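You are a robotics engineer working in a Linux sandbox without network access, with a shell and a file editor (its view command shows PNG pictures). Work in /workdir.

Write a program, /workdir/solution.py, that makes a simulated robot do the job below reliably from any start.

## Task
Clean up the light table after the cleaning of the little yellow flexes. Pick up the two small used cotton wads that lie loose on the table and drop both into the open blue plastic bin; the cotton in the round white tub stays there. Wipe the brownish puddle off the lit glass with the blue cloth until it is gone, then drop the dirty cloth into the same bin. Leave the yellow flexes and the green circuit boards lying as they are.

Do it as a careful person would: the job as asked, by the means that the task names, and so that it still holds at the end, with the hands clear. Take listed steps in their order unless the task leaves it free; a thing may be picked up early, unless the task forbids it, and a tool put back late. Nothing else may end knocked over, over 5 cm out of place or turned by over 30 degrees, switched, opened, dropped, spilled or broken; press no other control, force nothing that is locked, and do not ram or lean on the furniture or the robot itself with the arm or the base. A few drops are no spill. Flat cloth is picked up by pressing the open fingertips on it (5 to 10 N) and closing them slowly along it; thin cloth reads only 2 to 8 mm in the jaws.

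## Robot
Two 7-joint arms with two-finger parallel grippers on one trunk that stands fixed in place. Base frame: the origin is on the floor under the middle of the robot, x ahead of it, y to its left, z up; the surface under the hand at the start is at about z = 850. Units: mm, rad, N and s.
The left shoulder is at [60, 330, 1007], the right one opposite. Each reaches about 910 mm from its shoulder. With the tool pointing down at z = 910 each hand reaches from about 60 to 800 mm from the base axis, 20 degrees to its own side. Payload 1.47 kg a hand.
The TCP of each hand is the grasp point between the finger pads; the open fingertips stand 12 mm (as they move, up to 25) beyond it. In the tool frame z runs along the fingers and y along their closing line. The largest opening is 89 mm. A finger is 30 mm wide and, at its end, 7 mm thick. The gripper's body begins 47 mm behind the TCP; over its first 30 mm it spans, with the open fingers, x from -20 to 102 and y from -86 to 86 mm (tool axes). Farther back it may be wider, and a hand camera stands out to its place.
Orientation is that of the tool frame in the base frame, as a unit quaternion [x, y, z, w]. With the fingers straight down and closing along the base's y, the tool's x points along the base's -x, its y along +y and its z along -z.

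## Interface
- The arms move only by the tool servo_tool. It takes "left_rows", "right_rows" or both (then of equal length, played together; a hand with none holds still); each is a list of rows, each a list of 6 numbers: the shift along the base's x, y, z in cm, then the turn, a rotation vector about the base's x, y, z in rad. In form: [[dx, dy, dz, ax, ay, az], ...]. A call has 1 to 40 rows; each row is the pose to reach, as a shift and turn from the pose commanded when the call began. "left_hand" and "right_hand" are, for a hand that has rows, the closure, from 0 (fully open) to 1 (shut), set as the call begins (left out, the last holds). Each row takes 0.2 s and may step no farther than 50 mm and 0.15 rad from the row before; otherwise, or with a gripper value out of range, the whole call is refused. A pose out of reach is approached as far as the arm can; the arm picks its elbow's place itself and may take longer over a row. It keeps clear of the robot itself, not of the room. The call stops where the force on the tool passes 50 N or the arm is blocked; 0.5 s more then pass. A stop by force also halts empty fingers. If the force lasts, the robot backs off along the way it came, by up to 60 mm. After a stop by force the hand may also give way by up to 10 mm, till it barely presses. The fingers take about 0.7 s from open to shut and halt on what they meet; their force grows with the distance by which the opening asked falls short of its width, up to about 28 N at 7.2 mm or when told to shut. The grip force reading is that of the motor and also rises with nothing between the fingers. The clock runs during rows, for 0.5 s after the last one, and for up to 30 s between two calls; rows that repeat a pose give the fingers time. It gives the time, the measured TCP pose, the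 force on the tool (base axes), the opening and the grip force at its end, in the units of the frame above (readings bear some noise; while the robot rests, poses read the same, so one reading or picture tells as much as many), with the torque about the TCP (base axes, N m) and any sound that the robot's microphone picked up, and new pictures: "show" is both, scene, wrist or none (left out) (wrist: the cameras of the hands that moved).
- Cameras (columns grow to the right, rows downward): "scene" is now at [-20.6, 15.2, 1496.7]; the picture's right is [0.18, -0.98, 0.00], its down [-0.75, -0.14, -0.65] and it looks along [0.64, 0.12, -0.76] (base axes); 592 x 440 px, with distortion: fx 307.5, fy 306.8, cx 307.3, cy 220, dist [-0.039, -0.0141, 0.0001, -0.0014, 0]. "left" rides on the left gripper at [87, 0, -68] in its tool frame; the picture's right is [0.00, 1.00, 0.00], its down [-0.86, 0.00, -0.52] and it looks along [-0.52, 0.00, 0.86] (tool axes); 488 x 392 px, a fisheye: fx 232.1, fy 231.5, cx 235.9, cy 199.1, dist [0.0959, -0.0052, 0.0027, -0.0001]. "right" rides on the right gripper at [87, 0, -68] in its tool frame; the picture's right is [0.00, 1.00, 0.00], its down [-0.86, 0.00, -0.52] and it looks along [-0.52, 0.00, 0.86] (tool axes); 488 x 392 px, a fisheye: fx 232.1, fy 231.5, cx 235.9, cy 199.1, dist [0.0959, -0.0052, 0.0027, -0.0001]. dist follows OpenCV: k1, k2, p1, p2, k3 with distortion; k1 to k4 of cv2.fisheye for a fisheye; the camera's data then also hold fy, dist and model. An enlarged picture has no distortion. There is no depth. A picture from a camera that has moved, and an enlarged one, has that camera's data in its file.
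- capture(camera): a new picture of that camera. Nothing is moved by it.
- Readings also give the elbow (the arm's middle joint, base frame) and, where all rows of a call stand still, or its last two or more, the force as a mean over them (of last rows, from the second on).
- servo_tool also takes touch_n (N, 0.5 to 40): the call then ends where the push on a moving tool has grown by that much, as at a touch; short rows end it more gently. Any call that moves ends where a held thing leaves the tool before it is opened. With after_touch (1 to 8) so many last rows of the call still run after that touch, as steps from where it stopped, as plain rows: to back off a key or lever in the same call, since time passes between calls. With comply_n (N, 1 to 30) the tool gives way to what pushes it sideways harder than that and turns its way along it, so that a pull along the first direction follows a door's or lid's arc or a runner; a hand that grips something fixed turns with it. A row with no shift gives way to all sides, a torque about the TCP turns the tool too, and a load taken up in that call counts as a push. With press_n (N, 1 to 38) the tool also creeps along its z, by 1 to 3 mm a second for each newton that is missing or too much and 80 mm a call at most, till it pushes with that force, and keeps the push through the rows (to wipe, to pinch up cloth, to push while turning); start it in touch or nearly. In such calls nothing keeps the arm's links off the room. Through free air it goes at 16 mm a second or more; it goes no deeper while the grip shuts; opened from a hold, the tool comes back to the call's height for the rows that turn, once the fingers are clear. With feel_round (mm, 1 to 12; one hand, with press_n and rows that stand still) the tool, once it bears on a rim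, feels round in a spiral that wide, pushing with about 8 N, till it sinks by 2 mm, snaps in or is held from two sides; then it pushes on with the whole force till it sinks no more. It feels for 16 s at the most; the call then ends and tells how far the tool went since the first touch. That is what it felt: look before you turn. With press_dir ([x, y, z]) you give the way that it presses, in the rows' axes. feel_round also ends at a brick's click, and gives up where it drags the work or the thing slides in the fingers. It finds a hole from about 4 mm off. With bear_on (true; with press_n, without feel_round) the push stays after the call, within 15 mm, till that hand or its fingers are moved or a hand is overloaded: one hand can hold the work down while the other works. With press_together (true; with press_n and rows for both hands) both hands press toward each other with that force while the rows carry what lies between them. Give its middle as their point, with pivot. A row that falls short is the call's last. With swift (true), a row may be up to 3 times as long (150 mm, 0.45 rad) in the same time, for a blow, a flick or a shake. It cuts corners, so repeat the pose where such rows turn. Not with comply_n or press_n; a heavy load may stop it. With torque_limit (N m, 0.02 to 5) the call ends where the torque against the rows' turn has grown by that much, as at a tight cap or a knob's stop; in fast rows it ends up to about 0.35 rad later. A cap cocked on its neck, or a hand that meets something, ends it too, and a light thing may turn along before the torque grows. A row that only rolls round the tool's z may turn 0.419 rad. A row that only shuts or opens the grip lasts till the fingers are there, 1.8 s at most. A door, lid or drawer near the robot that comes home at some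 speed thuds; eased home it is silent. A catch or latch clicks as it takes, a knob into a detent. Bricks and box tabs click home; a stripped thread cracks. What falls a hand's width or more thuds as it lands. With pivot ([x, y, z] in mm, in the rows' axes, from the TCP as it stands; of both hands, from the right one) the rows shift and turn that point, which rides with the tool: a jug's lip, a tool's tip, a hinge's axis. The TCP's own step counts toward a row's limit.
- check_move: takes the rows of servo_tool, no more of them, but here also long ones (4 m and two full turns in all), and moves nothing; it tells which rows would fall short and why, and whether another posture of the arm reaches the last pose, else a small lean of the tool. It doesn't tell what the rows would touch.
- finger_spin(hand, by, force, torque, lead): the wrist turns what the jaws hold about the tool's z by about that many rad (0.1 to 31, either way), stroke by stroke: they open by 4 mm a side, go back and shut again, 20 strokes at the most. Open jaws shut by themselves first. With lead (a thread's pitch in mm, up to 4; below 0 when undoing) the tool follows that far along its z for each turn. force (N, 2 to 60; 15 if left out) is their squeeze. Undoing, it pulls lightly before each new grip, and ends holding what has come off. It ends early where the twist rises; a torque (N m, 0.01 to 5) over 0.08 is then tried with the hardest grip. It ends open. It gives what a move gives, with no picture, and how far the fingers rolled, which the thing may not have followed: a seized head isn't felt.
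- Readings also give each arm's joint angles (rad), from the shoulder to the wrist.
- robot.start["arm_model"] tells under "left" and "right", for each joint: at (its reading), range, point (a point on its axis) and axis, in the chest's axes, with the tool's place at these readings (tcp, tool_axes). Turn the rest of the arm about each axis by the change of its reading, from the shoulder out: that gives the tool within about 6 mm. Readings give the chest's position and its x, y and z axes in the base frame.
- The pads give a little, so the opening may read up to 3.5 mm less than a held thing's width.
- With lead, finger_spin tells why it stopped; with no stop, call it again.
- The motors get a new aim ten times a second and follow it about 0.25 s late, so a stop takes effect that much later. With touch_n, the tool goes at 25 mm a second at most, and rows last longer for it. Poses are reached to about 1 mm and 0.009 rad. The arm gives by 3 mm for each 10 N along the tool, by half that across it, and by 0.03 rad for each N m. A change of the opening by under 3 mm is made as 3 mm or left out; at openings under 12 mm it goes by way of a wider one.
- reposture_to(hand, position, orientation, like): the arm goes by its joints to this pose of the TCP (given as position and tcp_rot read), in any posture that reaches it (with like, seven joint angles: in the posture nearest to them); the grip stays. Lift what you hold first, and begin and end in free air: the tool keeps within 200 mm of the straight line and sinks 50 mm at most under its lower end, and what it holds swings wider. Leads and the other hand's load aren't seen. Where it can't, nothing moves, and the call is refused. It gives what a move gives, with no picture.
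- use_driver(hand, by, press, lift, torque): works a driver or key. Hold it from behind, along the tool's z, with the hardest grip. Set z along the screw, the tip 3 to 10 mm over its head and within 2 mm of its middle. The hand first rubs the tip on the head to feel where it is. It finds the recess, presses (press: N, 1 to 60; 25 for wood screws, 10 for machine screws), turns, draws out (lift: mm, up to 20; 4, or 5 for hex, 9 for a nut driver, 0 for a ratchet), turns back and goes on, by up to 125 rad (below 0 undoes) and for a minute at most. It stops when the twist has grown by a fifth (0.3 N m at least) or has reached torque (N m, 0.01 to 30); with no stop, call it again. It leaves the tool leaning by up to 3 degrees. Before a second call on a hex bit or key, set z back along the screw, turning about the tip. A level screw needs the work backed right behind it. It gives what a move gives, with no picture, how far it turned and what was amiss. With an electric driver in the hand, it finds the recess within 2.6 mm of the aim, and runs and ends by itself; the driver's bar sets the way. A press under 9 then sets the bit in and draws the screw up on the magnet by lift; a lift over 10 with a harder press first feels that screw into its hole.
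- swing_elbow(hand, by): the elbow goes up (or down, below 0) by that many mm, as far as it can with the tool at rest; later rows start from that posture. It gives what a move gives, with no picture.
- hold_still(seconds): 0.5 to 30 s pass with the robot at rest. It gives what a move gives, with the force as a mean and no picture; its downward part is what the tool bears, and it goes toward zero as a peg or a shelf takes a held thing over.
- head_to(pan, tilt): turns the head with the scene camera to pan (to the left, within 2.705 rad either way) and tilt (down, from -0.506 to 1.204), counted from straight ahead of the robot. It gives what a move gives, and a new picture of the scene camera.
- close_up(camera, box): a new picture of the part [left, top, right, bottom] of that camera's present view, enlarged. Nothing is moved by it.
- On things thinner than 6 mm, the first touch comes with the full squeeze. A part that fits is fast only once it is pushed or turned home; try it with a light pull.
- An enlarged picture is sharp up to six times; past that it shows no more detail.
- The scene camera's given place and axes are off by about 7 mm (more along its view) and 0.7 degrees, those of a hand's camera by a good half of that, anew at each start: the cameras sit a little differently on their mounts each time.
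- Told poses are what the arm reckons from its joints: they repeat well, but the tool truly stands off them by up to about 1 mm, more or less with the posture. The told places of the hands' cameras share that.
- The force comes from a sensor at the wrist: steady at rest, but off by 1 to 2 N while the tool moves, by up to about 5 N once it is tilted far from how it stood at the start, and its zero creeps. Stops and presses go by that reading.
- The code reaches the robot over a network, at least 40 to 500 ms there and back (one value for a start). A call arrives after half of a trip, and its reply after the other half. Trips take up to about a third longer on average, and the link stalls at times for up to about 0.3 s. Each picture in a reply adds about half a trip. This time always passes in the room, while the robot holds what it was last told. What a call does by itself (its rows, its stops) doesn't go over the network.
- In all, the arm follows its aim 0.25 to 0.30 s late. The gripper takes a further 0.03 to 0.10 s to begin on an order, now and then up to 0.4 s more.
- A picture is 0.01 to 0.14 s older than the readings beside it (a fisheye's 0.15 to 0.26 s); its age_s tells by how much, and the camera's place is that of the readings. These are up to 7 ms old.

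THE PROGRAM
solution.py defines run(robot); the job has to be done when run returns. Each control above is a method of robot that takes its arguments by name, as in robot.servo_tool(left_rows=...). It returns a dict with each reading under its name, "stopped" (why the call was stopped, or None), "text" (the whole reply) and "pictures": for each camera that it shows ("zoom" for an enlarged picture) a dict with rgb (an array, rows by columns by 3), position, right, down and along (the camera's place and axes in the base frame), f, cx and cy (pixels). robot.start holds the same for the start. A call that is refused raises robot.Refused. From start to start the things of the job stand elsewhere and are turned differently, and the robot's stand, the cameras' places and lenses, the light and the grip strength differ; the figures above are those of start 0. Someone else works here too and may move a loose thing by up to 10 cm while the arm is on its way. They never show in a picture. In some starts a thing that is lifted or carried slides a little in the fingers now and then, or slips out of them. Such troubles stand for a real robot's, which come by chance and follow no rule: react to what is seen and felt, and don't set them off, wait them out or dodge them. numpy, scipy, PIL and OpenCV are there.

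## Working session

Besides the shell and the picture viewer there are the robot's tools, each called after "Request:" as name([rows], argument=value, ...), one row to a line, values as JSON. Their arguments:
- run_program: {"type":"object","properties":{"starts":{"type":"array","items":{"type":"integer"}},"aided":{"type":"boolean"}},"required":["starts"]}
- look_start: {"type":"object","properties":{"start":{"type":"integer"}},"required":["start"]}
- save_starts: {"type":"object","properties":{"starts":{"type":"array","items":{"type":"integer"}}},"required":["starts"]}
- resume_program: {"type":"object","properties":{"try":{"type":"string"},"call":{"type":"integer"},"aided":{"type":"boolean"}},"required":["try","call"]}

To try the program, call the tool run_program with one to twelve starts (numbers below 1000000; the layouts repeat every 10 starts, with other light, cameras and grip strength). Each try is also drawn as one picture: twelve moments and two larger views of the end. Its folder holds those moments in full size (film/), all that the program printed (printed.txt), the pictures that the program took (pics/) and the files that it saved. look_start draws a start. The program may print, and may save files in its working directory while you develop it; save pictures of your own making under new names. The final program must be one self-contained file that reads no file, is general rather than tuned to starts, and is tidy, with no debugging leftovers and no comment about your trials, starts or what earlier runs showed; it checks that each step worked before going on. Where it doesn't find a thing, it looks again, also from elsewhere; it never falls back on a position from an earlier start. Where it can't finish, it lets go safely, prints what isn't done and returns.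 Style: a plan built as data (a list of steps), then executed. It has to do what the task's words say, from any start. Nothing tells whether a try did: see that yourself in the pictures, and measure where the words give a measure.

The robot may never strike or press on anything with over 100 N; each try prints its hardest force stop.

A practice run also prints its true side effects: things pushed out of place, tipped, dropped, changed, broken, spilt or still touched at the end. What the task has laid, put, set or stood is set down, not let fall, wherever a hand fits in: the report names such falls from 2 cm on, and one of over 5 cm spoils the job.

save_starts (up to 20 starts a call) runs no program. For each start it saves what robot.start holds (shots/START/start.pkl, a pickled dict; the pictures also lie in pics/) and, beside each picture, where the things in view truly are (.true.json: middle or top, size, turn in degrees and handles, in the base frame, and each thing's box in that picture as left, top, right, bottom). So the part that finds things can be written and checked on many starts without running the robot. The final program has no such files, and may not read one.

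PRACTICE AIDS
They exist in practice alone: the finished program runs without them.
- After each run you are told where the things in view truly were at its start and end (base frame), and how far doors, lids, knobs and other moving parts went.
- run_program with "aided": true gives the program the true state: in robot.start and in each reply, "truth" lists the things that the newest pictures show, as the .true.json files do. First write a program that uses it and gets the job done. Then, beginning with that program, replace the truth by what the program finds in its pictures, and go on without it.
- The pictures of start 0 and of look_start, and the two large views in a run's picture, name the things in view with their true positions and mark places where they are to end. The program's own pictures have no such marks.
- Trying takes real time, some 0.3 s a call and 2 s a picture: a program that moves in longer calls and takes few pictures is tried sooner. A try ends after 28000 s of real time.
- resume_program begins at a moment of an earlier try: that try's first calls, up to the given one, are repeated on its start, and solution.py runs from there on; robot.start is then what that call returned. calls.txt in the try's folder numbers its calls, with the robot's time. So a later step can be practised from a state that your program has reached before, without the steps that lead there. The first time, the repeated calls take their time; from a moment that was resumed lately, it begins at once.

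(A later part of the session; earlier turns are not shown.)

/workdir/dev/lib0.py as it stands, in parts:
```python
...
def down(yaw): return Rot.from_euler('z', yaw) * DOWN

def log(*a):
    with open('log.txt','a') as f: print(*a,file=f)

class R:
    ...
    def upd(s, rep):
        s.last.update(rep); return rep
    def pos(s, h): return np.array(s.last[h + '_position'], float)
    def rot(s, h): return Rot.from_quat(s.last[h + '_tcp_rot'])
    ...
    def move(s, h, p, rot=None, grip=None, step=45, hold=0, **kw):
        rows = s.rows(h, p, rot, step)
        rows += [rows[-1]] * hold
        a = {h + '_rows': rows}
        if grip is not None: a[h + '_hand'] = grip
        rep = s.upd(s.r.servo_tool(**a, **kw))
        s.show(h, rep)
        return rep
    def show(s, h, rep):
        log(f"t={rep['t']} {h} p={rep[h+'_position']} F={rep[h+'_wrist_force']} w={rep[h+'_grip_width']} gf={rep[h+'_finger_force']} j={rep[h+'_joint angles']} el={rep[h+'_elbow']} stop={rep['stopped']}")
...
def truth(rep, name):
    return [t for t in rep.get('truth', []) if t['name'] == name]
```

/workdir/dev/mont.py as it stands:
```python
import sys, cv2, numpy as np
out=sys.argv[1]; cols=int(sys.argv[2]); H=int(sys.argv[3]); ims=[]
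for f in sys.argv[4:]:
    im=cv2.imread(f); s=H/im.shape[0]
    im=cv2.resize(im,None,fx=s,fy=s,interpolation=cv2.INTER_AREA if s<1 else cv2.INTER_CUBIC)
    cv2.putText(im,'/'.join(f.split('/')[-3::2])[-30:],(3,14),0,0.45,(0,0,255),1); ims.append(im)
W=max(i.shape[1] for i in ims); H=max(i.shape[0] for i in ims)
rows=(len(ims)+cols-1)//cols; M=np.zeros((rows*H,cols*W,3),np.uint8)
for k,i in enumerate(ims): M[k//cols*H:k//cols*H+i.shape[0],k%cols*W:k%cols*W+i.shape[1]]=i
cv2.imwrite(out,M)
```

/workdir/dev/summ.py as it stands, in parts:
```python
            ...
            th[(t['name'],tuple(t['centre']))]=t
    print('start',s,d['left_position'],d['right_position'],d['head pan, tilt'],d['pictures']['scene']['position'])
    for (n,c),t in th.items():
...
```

```bash
cd /workdir; R=runs/005_start0; cat $R/log.txt | sed -e 's/ j=.*stop=/ stop=/' -e "s/'corners.*'own_corners'/oc/" | cut -c1-230; P=$R/pics; ls $P | grep png | tr '\n' ' '; python3 dev/mont.py view/a.png 4 320 $(ls $P/*.png | grep -v -E '000_|scene')
```

```text
t=2.3 left p=[330.1, 480.7, 1199.6] F=[0.4, 0.0, 0.1] w=88.9 gf=0.0 stop=None
t=5.0 right p=[343.1, -201.7, 1050.0] F=[-0.3, 0.1, 0.6] w=88.9 gf=0.1 stop=None
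t=6.5 right p=[342.7, -202.4, 880.1] F=[0.0, -0.2, 0.2] w=88.9 gf=0.1 stop=None
t=8.7 right p=[343.9, -201.8, 863.8] F=[0.2, 0.0, 0.7] w=88.9 gf=0.3 stop=stopped in row 8 (right hand): the force on the tool changed by as much as was asked; the commanded pose now lies on the row's line, as far along as the too
t=9.9 right p=[344.4, -200.9, 863.4] F=[-1.1, 0.1, 8.5] w=89.3 gf=0.6 stop=None
t=12.1 right p=[344.2, -201.2, 867.4] F=[-0.3, -0.1, 5.3] w=76.8 gf=1.4 stop=None
t=13.7 right p=[344.6, -200.8, 871.5] F=[1.0, 0.3, 6.0] w=59.7 gf=0.4 stop=None
t=15.4 right p=[344.9, -200.9, 873.6] F=[0.8, 0.7, 7.7] w=49.1 gf=0.7 stop=None
t=17.0 right p=[344.0, -201.4, 876.0] F=[0.3, 0.1, 6.5] w=34.3 gf=0.1 stop=None
t=23.1 right p=[344.5, -201.4, 876.7] F=[-0.3, 0.6, 6.1] w=21.4 gf=0.9 stop=None
t=24.5 right p=[344.6, -201.3, 876.7] F=[-0.3, 0.7, 6.0] w=12.1 gf=0.8 stop=None
t=25.9 right p=[344.3, -201.3, 876.6] F=[-0.5, 0.7, 8.1] w=7.4 gf=19.3 stop=None
t=28.0 right p=[341.7, -202.4, 1025.9] F=[-0.2, 0.1, 0.3] w=7.0 gf=17.0 stop=None
[{'name': 'microfibre cloth', 'centre': [342.0, -201.0, 990.0], oc: [[271.0, -177.0, 975.0], [298.0, -228.0, 948.0], [396.0, -233.0, 957.0], [398.0, -169.0, 966.0]], 'lies_open': 0.29}]
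t=30.9 right p=[555.0, -10.1, 1030.9] F=[0.4, -0.2, 0.3] w=7.0 gf=17.1 stop=None
[{'name': 'microfibre cloth', 'centre': [555.0, -8.0, 995.0], oc: [[483.0, 13.0, 981.0], [512.0, -36.0, 953.0], [610.0, -40.0, 962.0], [610.0, 27.0, 972.0]], 'lies_open': 0.28}]
t=33.0 right p=[555.2, -9.9, 899.0] F=[-0.1, 0.0, 0.4] w=7.0 gf=16.8 stop=None
t=35.6 right p=[555.4, -10.4, 878.9] F=[0.1, 0.0, 1.5] w=7.0 gf=17.0 stop=stopped in row 10 (right hand): the force on the tool changed by as much as was asked; the commanded pose now lies on the row's line, as far along as the to
[{'name': 'microfibre cloth', 'centre': [554.0, -8.0, 859.0], oc: [[487.0, 23.0, 851.0], [498.0, -50.0, 852.0], [623.0, -39.0, 851.0], [588.0, 32.0, 851.0]], 'lies_open': 0.38}]
t=40.0 right p=[556.7, 48.2, 878.3] F=[-0.4, -2.0, 6.4] w=7.0 gf=16.9 stop=None
[{'name': 'microfibre cloth', 'centre': [556.0, 48.0, 858.0], oc: [[486.0, 79.0, 852.0], [503.0, 1.0, 851.0], [627.0, 15.0, 851.0], [598.0, 68.0, 851.0]], 'lies_open': 0.42}]
t=42.5 right p=[554.8, 49.7, 1025.9] F=[-0.3, 0.1, 0.2] w=7.0 gf=16.8 stop=None
[{'name': 'microfibre cloth', 'centre': [554.0, 53.0, 989.0], oc: [[495.0, 82.0, 967.0], [499.0, 19.0, 958.0], [629.0, 39.0, 971.0], [578.0, 76.0, 952.0]], 'lies_open': 0.29}]
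t=46.0 right p=[400.3, -249.6, 1029.7] F=[0.1, 0.4, -0.1] w=7.0 gf=16.9 stop=None
[{'name': 'microfibre cloth', 'centre': [399.0, -246.0, 993.0], oc: [[341.0, -216.0, 971.0], [345.0, -281.0, 962.0], [475.0, -261.0, 975.0], [426.0, -224.0, 957.0]], 'lies_open': 0.29}]
000_left.png 000_right.png 000_scene.png 002_scene.png 003_right.png 011_right.png 016_right.png 017_right.png 017_scene.png 018_zoom.png 019_right.png 019_scene.png 021_right.png 021_scene.png 022_zoom.png 023_right.png 023_scene.png 024_zoom.png 025_right.png 025_scene.png 026_right.png 026_scene.png 027_zoom.png 
```

View /workdir/view/a.png

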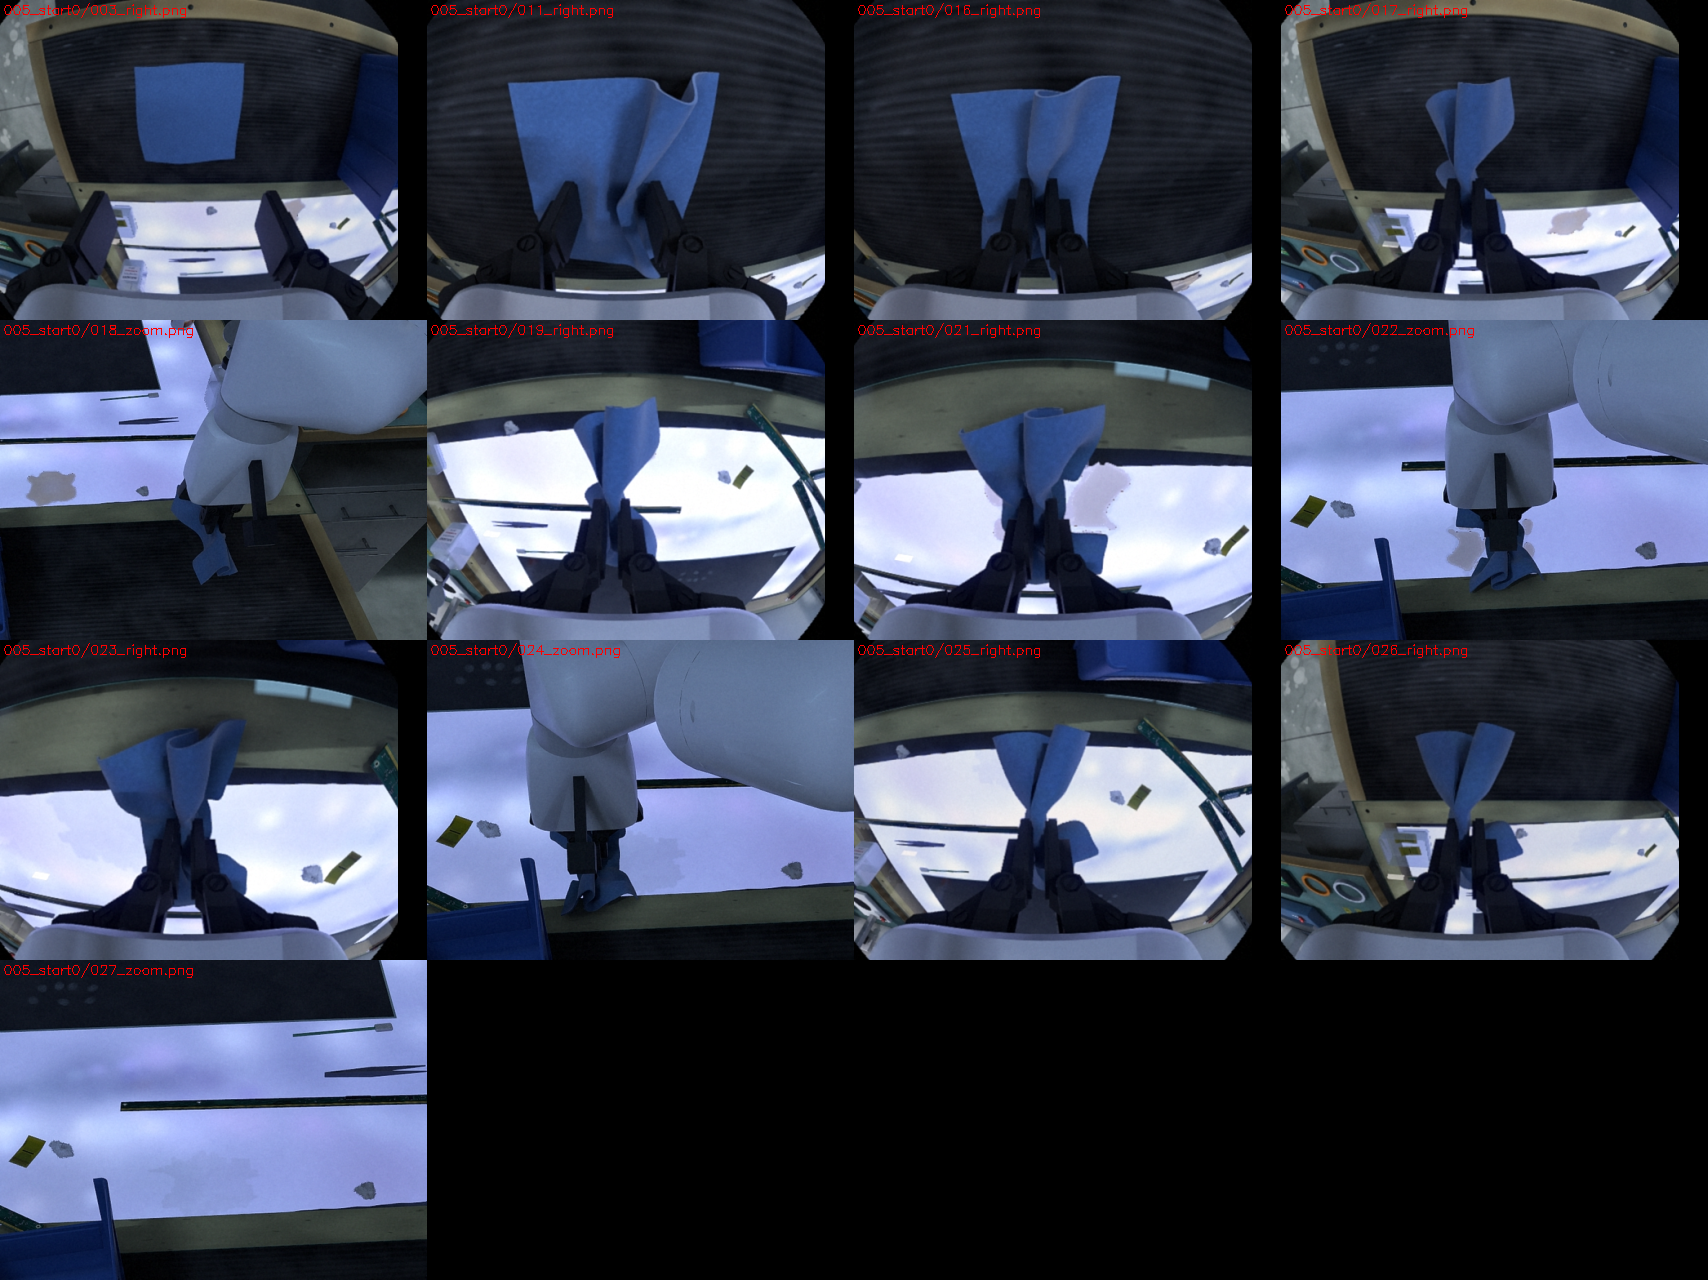

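```bash
cd /workdir; cat dev/lib0.py > solution.py; cat >> solution.py <<'E'

def run(robot):
    r = R(robot); h = 'right'
    box = [255, 165, 335, 225]
    robot.close_up(camera='scene', box=box)
    robot.hold_still(seconds=30)
    robot.close_up(camera='scene', box=box)
    for k in range(2):
        r.move(h, [555, -10, 1030], down(0), step=30)
        r.move(h, [555, -60, 900], down(0), step=20)
        rep = r.move(h, [555, -60, 865], down(0), step=3, touch_n=4)
        rows = []
        for x in (-2.5, 0, 2.5):
            rows += [[x, k * 2.0, 0, 0, 0, 0] for k in range(0, 7)] + [[x, 12 - k * 2.0, 0, 0, 0, 0] for k in range(1, 7)]
        rep = r.upd(robot.servo_tool(right_rows=rows, press_n=6)); r.show(h, rep); log(truth(rep, 'microfibre cloth'))
        p = r.pos(h)
        rep = r.move(h, [p[0], p[1], 1030], down(0), step=25)
        rep = r.move(h, [400, -250, 1030], down(0), step=25)
        robot.close_up(camera='scene', box=box)
    robot.hold_still(seconds=30)
    robot.hold_still(seconds=30)
    robot.close_up(camera='scene', box=box)
E
```

```text
(no output)
```

Request:
resume_program(try="runs/005_start0", call=24, aided=true)

```text
start 0: the program ran to its end; ended at 180 s after 20 calls; force stops 0; side effects: cloth is still touched; picture: runs/006_start0/film.png
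truly, at the start (base frame, mm): used cotton wad middle [530.0, -161.0, 853.0]; parts bin middle [330.0, 149.0, 912.0], turned 97.0 degrees; cotton wad middle [608.0, 160.0, 854.0]; microfibre cloth middle [343.0, -202.0, 851.0], its own corners [[266.0, -128.0, 851.0], [270.0, -275.0, 851.0], [417.0, -275.0, 851.0], [413.0, -128.0, 851.0]], 100% lying open; driver flex middle [597.0, 203.0, 850.0], turned -28.0 degrees; middle of the flex middle [608.0, 197.0, 850.0], turned to 0.0 degrees (shut 0.0, open 80.0); curled end of the flex middle [620.0, 191.0, 852.0], turned to 1.3 degrees (shut 0.0, open 80.0); driver flex middle [541.0, -349.0, 854.0], turned -94.0 degrees
truly, at the end (base frame, mm): used cotton wad middle [530.0, -161.0, 853.0]; parts bin middle [330.0, 149.0, 912.0], turned 97.0 degrees; cotton wad middle [608.0, 160.0, 854.0]; microfibre cloth middle [398.0, -247.0, 994.0], its own corners [[336.0, -218.0, 977.0], [343.0, -282.0, 966.0], [473.0, -264.0, 972.0], [431.0, -225.0, 963.0]], 28% lying open; driver flex middle [541.0, -349.0, 854.0], turned -94.0 degrees; middle of the flex middle [540.0, -362.0, 854.0], turned to 0.0 degrees (shut 0.0, open 80.0); curled end of the flex middle [539.0, -375.0, 856.0], turned to 1.3 degrees (shut 0.0, open 80.0); clear flex box middle [555.0, -360.0, 864.0], turned -90.0 degrees; driver flex middle [571.0, -347.0, 854.0], turned -87.0 degrees; middle of the flex middle [572.0, -360.0, 854.0], turned to 0.0 degrees (shut 0.0, open 80.0); curled end of the flex middle [573.0, -373.0, 856.0], turned to 1.3 degrees (shut 0.0, open 80.0); long circuit board middle [669.0, -144.0, 851.0], turned -91.0 degrees; tweezer leg middle [709.0, -192.0, 854.0], turned to -0.0 degrees (shut 0.0, open 4.0); tweezers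 middle [715.0, -200.0, 855.0], turned -90.0 degrees; solvent dish middle [750.0, -355.0, 970.0], slid to -0.0 (shut 0.0, open 6.0); solvent dispenser middle [750.0, -355.0, 914.0], turned -90.0 degrees
truly, parts that move: middle of the flex turns from 0 (shut) to 80 (open) degrees: 0 at the start, 0 to 0 on the way, 0 at the end; curled end of the flex turns from 0 (shut) to 80 (open) degrees: 1.3 at the start, 1.3 to 1.3 on the way, 1.3 at the end; middle of the flex turns from 0 (shut) to 80 (open) degrees: 0 at the start, 0 to 0 on the way, 0 at the end; curled end of the flex turns from 0 (shut) to 80 (open) degrees: 1.3 at the start, 1.3 to 1.3 on the way, 1.3 at the end; middle of the flex turns from 0 (shut) to 80 (open) degrees: 0 at the start, 0 to 0 on the way, 0 at the end; curled end of the flex turns from 0 (shut) to 80 (open) degrees: 1.3 at the start, 1.3 to 1.3 on the way, 1.3 at the end; middle of the flex turns from 0 (shut) to 80 (open) degrees: 0 at the start, 0 to 0 on the way, 0 at the end; curled end of the flex turns from 0 (shut) to 80 (open) degrees: 1.3 at the start, 1.3 to 1.3 on the way, 1.3 at the end
```

```bash
cd /workdir; R=runs/006_start0; P=$R/pics; ls $P | grep png | tr '\n' ' '; python3 - <<'E'
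import cv2,glob,numpy as np
fs=sorted(glob.glob('runs/006_start0/pics/*zoom.png'))[-5:]
ims=[]
for f in fs:
    im=cv2.imread(f).astype(np.float32); im=cv2.GaussianBlur(im,(0,0),1.2); m=np.median(im.reshape(-1,3),0)
    ims.append(cv2.resize(np.clip((im-m)*5+128,0,255).astype(np.uint8),None,fx=.7,fy=.7))
ims.append(ims[0]*0)
cv2.imwrite('view/a.png',np.vstack([np.hstack(ims[:3]),np.hstack(ims[3:])]))
E
```

```text
031_zoom.png 032_zoom.png 035_zoom.png 044_zoom.png 053_zoom.png 058_zoom.png 
```

View /workdir/view/a.png

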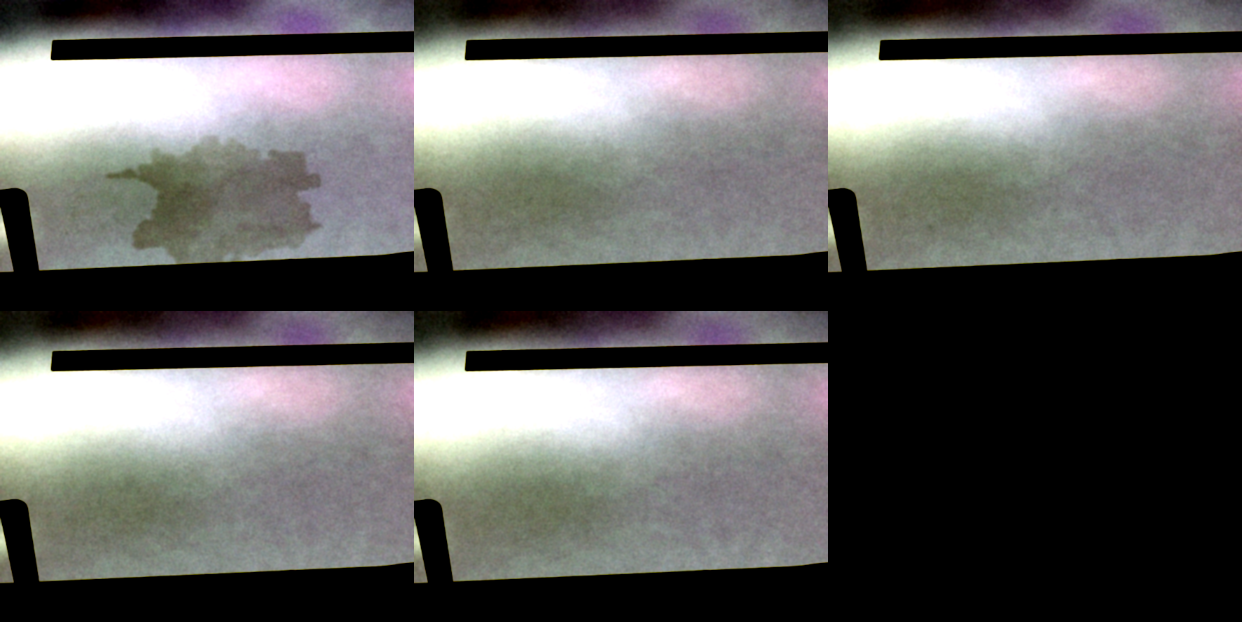

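```bash
cd /workdir; cat dev/lib0.py > solution.py; cat >> solution.py <<'E'

def run(robot):
    r = R(robot); h = 'right'
    r.move('left', [330, 480, 1200], down(0))
    robot.head_to(pan=0.0, tilt=0.72)
    out = []
    los = np.array([0.75, 0, -0.66]); z = np.array([0, 1.0, 0])
    for name, xax in (('a', np.cross(z, los)), ('b', -los)):
        Rm = Rot.from_matrix(np.c_[xax, np.cross(z, xax), z])
        rep = r.upd(robot.reposture_to(hand=h, position=[400, 70, 1130], orientation=list(Rm.as_quat()))); r.show(h, rep)
        for g in ((0.0,) if name == 'a' else (0.0, 0.5, 1.0)):
            r.upd(robot.servo_tool(right_rows=[[0]*6]*5, right_hand=g))
            rep = robot.close_up(camera='scene', box=[230, 125, 490, 320])
            out.append((name, g, r.pos(h), r.rot(h).as_matrix(), rep['pictures']['zoom']))
    pickle.dump(out, open('hand.pkl', 'wb'))
    r.upd(robot.reposture_to(hand=h, position=[330, -480, 1200], orientation=[0, 1, 0, 0]))
    robot.head_to(pan=0.3, tilt=0.8)
    robot.close_up(camera='scene', box=[180, 100, 380, 250])
    rep = r.move('left', [579, 250, 1040], down(math.pi * 0.95), show='both')
    log(robot.check_move(left_rows=[[0, 0, -1, 0, 0, 0]]))
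    log([(t['name'], t['centre']) for t in rep['truth']])
E
```

```text
(no output)
```

Request:
run_program(starts=[5], aided=true)

```text
start 5: the program ran to its end; ended at 39 s after 17 calls; force stops 0; side effects: none; picture: runs/007_start5/film.png
truly, at the start (base frame, mm): used cotton wad middle [530.0, -61.0, 853.0]; parts bin middle [572.0, 355.0, 912.0], turned -141.0 degrees; microfibre cloth middle [343.0, -102.0, 851.0], its own corners [[266.0, -28.0, 851.0], [270.0, -175.0, 851.0], [417.0, -175.0, 851.0], [413.0, -28.0, 851.0]], 100% lying open
truly, at the end (base frame, mm): used cotton wad middle [530.0, -61.0, 853.0]; parts bin middle [572.0, 355.0, 912.0], turned -141.0 degrees; cotton wad middle [666.0, 250.0, 854.0]; microfibre cloth middle [343.0, -102.0, 851.0], its own corners [[266.0, -28.0, 851.0], [270.0, -175.0, 851.0], [417.0, -175.0, 851.0], [413.0, -28.0, 851.0]], 100% lying open; driver flex middle [701.0, 315.0, 857.0], turned 17.0 degrees; curled end of the flex middle [725.0, 322.0, 851.0], turned to 1.3 degrees (shut 0.0, open 80.0); narrow circuit board middle [652.0, 482.0, 852.0], turned -71.0 degrees; long circuit board middle [669.0, -44.0, 851.0], turned -91.0 degrees; tweezer leg middle [709.0, -92.0, 854.0], turned to -0.0 degrees (shut 0.0, open 4.0); tweezers middle [715.0, -100.0, 855.0], turned -90.0 degrees; wide circuit board middle [748.0, 590.0, 851.0], turned -128.0 degrees; foam swab middle [792.0, -73.0, 852.0], turned -86.0 degrees
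truly, parts that move: middle of the flex turns from 0 (shut) to 80 (open) degrees: 0 at the start, 0 to 0 on the way, 0 at the end; curled end of the flex turns from 0 (shut) to 80 (open) degrees: 1.3 at the start, 1.3 to 1.3 on the way, 1.3 at the end; tweezer leg turns from 0 (shut) to 4 (open) degrees: -0 at the start, -0 to -0 on the way, -0 at the end
```

```bash
cd /workdir; R=runs/007_start5; cut -c1-330 $R/log.txt | head -5; P=$R/pics; ls $P | grep png | tr '\n' ' '; python3 - <<'E'
import pickle,cv2,numpy as np,glob
out=pickle.load(open('runs/007_start5/hand.pkl','rb'))
ims=[]
for name,g,p,Rm,pic in out:
    # resample on the plane through the TCP, spanned by tool z and the lateral axis
    lat=Rm[:,0] if name=='a' else Rm[:,1]
    zz,ll=np.meshgrid(np.arange(50,-290,-0.5),np.arange(-120,120,0.5))
    P=p+zz[...,None]*Rm[:,2]+ll[...,None]*lat-pic['position']
    d=P@pic['along']; u=pic['f']*(P@pic['right'])/d+pic['cx']; v=pic['f']*(P@pic['down'])/d+pic['cy']
    im=cv2.remap(pic['rgb'][:,:,::-1].copy(),u.astype('f'),v.astype('f'),cv2.INTER_CUBIC)
    im=(255*(im/255.)**0.6).astype(np.uint8)
    for z in range(40,-290,-20):
        x=int((50-z)*2); cv2.line(im,(x,0),(x,480),(0,0,255) if z==0 else (0,160,0),1); cv2.putText(im,str(z),(x+1,10),0,.33,(0,255,255))
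    for l in range(-100,120,20):
        y=int((l+120)*2); cv2.line(im,(0,y),(680,y),(0,0,255) if l==0 else (0,160,0),1); cv2.putText(im,str(l),(1,y-1),0,.35,(0,255,255))
    ims.append(im)
cv2.imwrite('view/a.png',np.vstack([np.hstack(ims[:2]),np.hstack(ims[2:])]))
E
python3 dev/mont.py view/b.png 2 400 $(ls $P/*zoom.png | tail -1) $(ls $P/*left.png | tail -1)
```

```text
t=2.1 left p=[329.8, 480.4, 1200.4] F=[-0.1, -0.3, 0.0] w=88.8 gf=0.0 j=[1.108, -0.932, -0.681, 1.726, -0.632, 2.121, -2.852] el=[-4.0, 533.0, 1214.9] stop=None
t=8.9 right p=[400.4, 69.8, 1129.7] F=[-0.3, 0.4, -0.4] w=88.8 gf=0.1 j=[0.813, -0.211, -0.29, 2.367, 1.841, 1.107, 1.62] el=[62.1, -348.9, 1303.8] stop=None
t=17.1 right p=[400.2, 70.1, 1130.0] F=[-0.1, 0.5, -0.2] w=88.8 gf=0.1 j=[-0.578, -0.389, 0.953, 2.393, 2.016, 1.457, -2.981] el=[14.0, -248.9, 1290.3] stop=None
t=38.3 left p=[579.3, 250.2, 1039.9] F=[-0.3, 0.4, -0.1] w=88.8 gf=0.1 j=[0.887, 0.229, -0.831, 1.63, 0.169, 1.361, -0.127] el=[154.1, 275.9, 1284.0] stop=None
{'stopped': None, 'text': 'every row is in reach', 'every row is in reach': '', 'truth': [{'name': 'used cotton wad', 'centre': [530.0, -61.0, 853.0], 'corners': [[540.0, -66.0, 852.0], [531.0, -49.0, 852.0], [520.0, -61.0, 852.0], [521.0, -68.0, 853.0]], 'top_z': 858.0}, {'name': 'parts bin', 'centre': [572.0, 355.0, 912.0], 's
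000_left.png 000_right.png 000_scene.png 002_scene.png 006_zoom.png 010_zoom.png 012_zoom.png 015_zoom.png 018_scene.png 019_zoom.png 020_left.png 020_scene.png 
```

View /workdir/view/a.png

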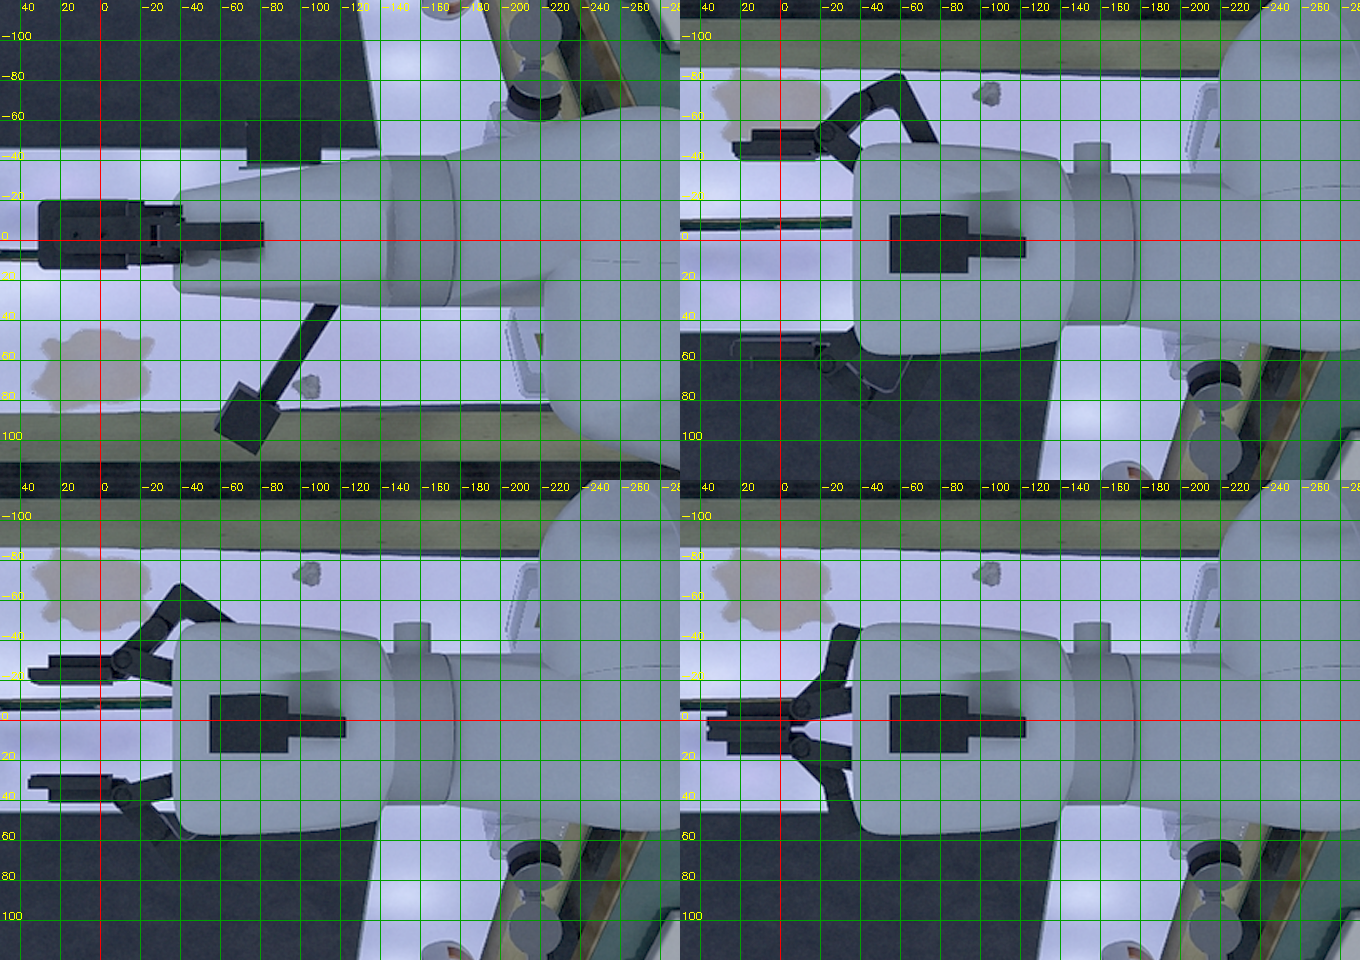

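View /workdir/view/b.png

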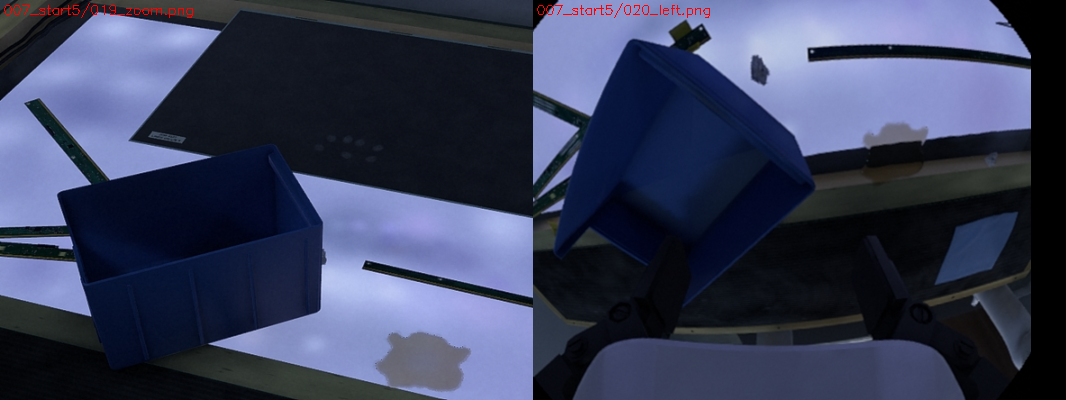

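```bash
cd /workdir; cat dev/lib0.py > solution.py; cat >> solution.py <<'E'

def nadir(r, h, xy, yaw, z=1030):
    p = np.r_[xy, z] - down(yaw).apply([87, 0, 0])
    r.move(h, p, down(yaw), show='wrist')
    r.r.close_up(camera=h, box=[236 - 80, 73 - 64, 236 + 80, 73 + 64])

def run(robot):
    r = R(robot)
    tr = {t['name']: t for t in robot.start['truth']}
    a = np.array(tr['used cotton wad']['centre'][:2])
    b = np.array(tr['cotton wad']['centre'][:2]) if 'cotton wad' in tr else (np.array([666, 250]) if tr['parts bin']['centre'][0] > 500 else a + [78, 321])
    bn = np.array(tr['parts bin']['centre'][:2]); cl = np.array(tr['microfibre cloth']['centre'][:2])
    r.move('left', [300, 460, 1200], down(0))
    r.move('right', [300, -460, 1200], down(0))
    robot.head_to(pan=0.0, tilt=0.85)
    for top in (125, 225):
        for left in (45, 205, 365):
            robot.close_up(camera='scene', box=[left, top, left + 190, top + 142])
    nadir(r, 'right', a, 0); nadir(r, 'right', a, -math.pi / 2)
    r.move('right', np.r_[a, 905], down(-math.pi / 2), grip=0.5, show='wrist')
    r.move('right', np.r_[a, 1050], down(-math.pi / 2))
    r.move('right', np.r_[cl, 1050], down(0), show='wrist')
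    r.move('right', [300, -460, 1200], down(0))
    r.move('left', np.r_[bn, 1100], down(0), show='wrist')
    nadir(r, 'left', b, math.pi / 2); nadir(r, 'left', b, math.pi * 0.95)
    pickle.dump(dict(a=a, b=b, bin=tr['parts bin'], cloth=tr['microfibre cloth']), open('tr.pkl', 'wb'))
E
```

```text
(no output)
```

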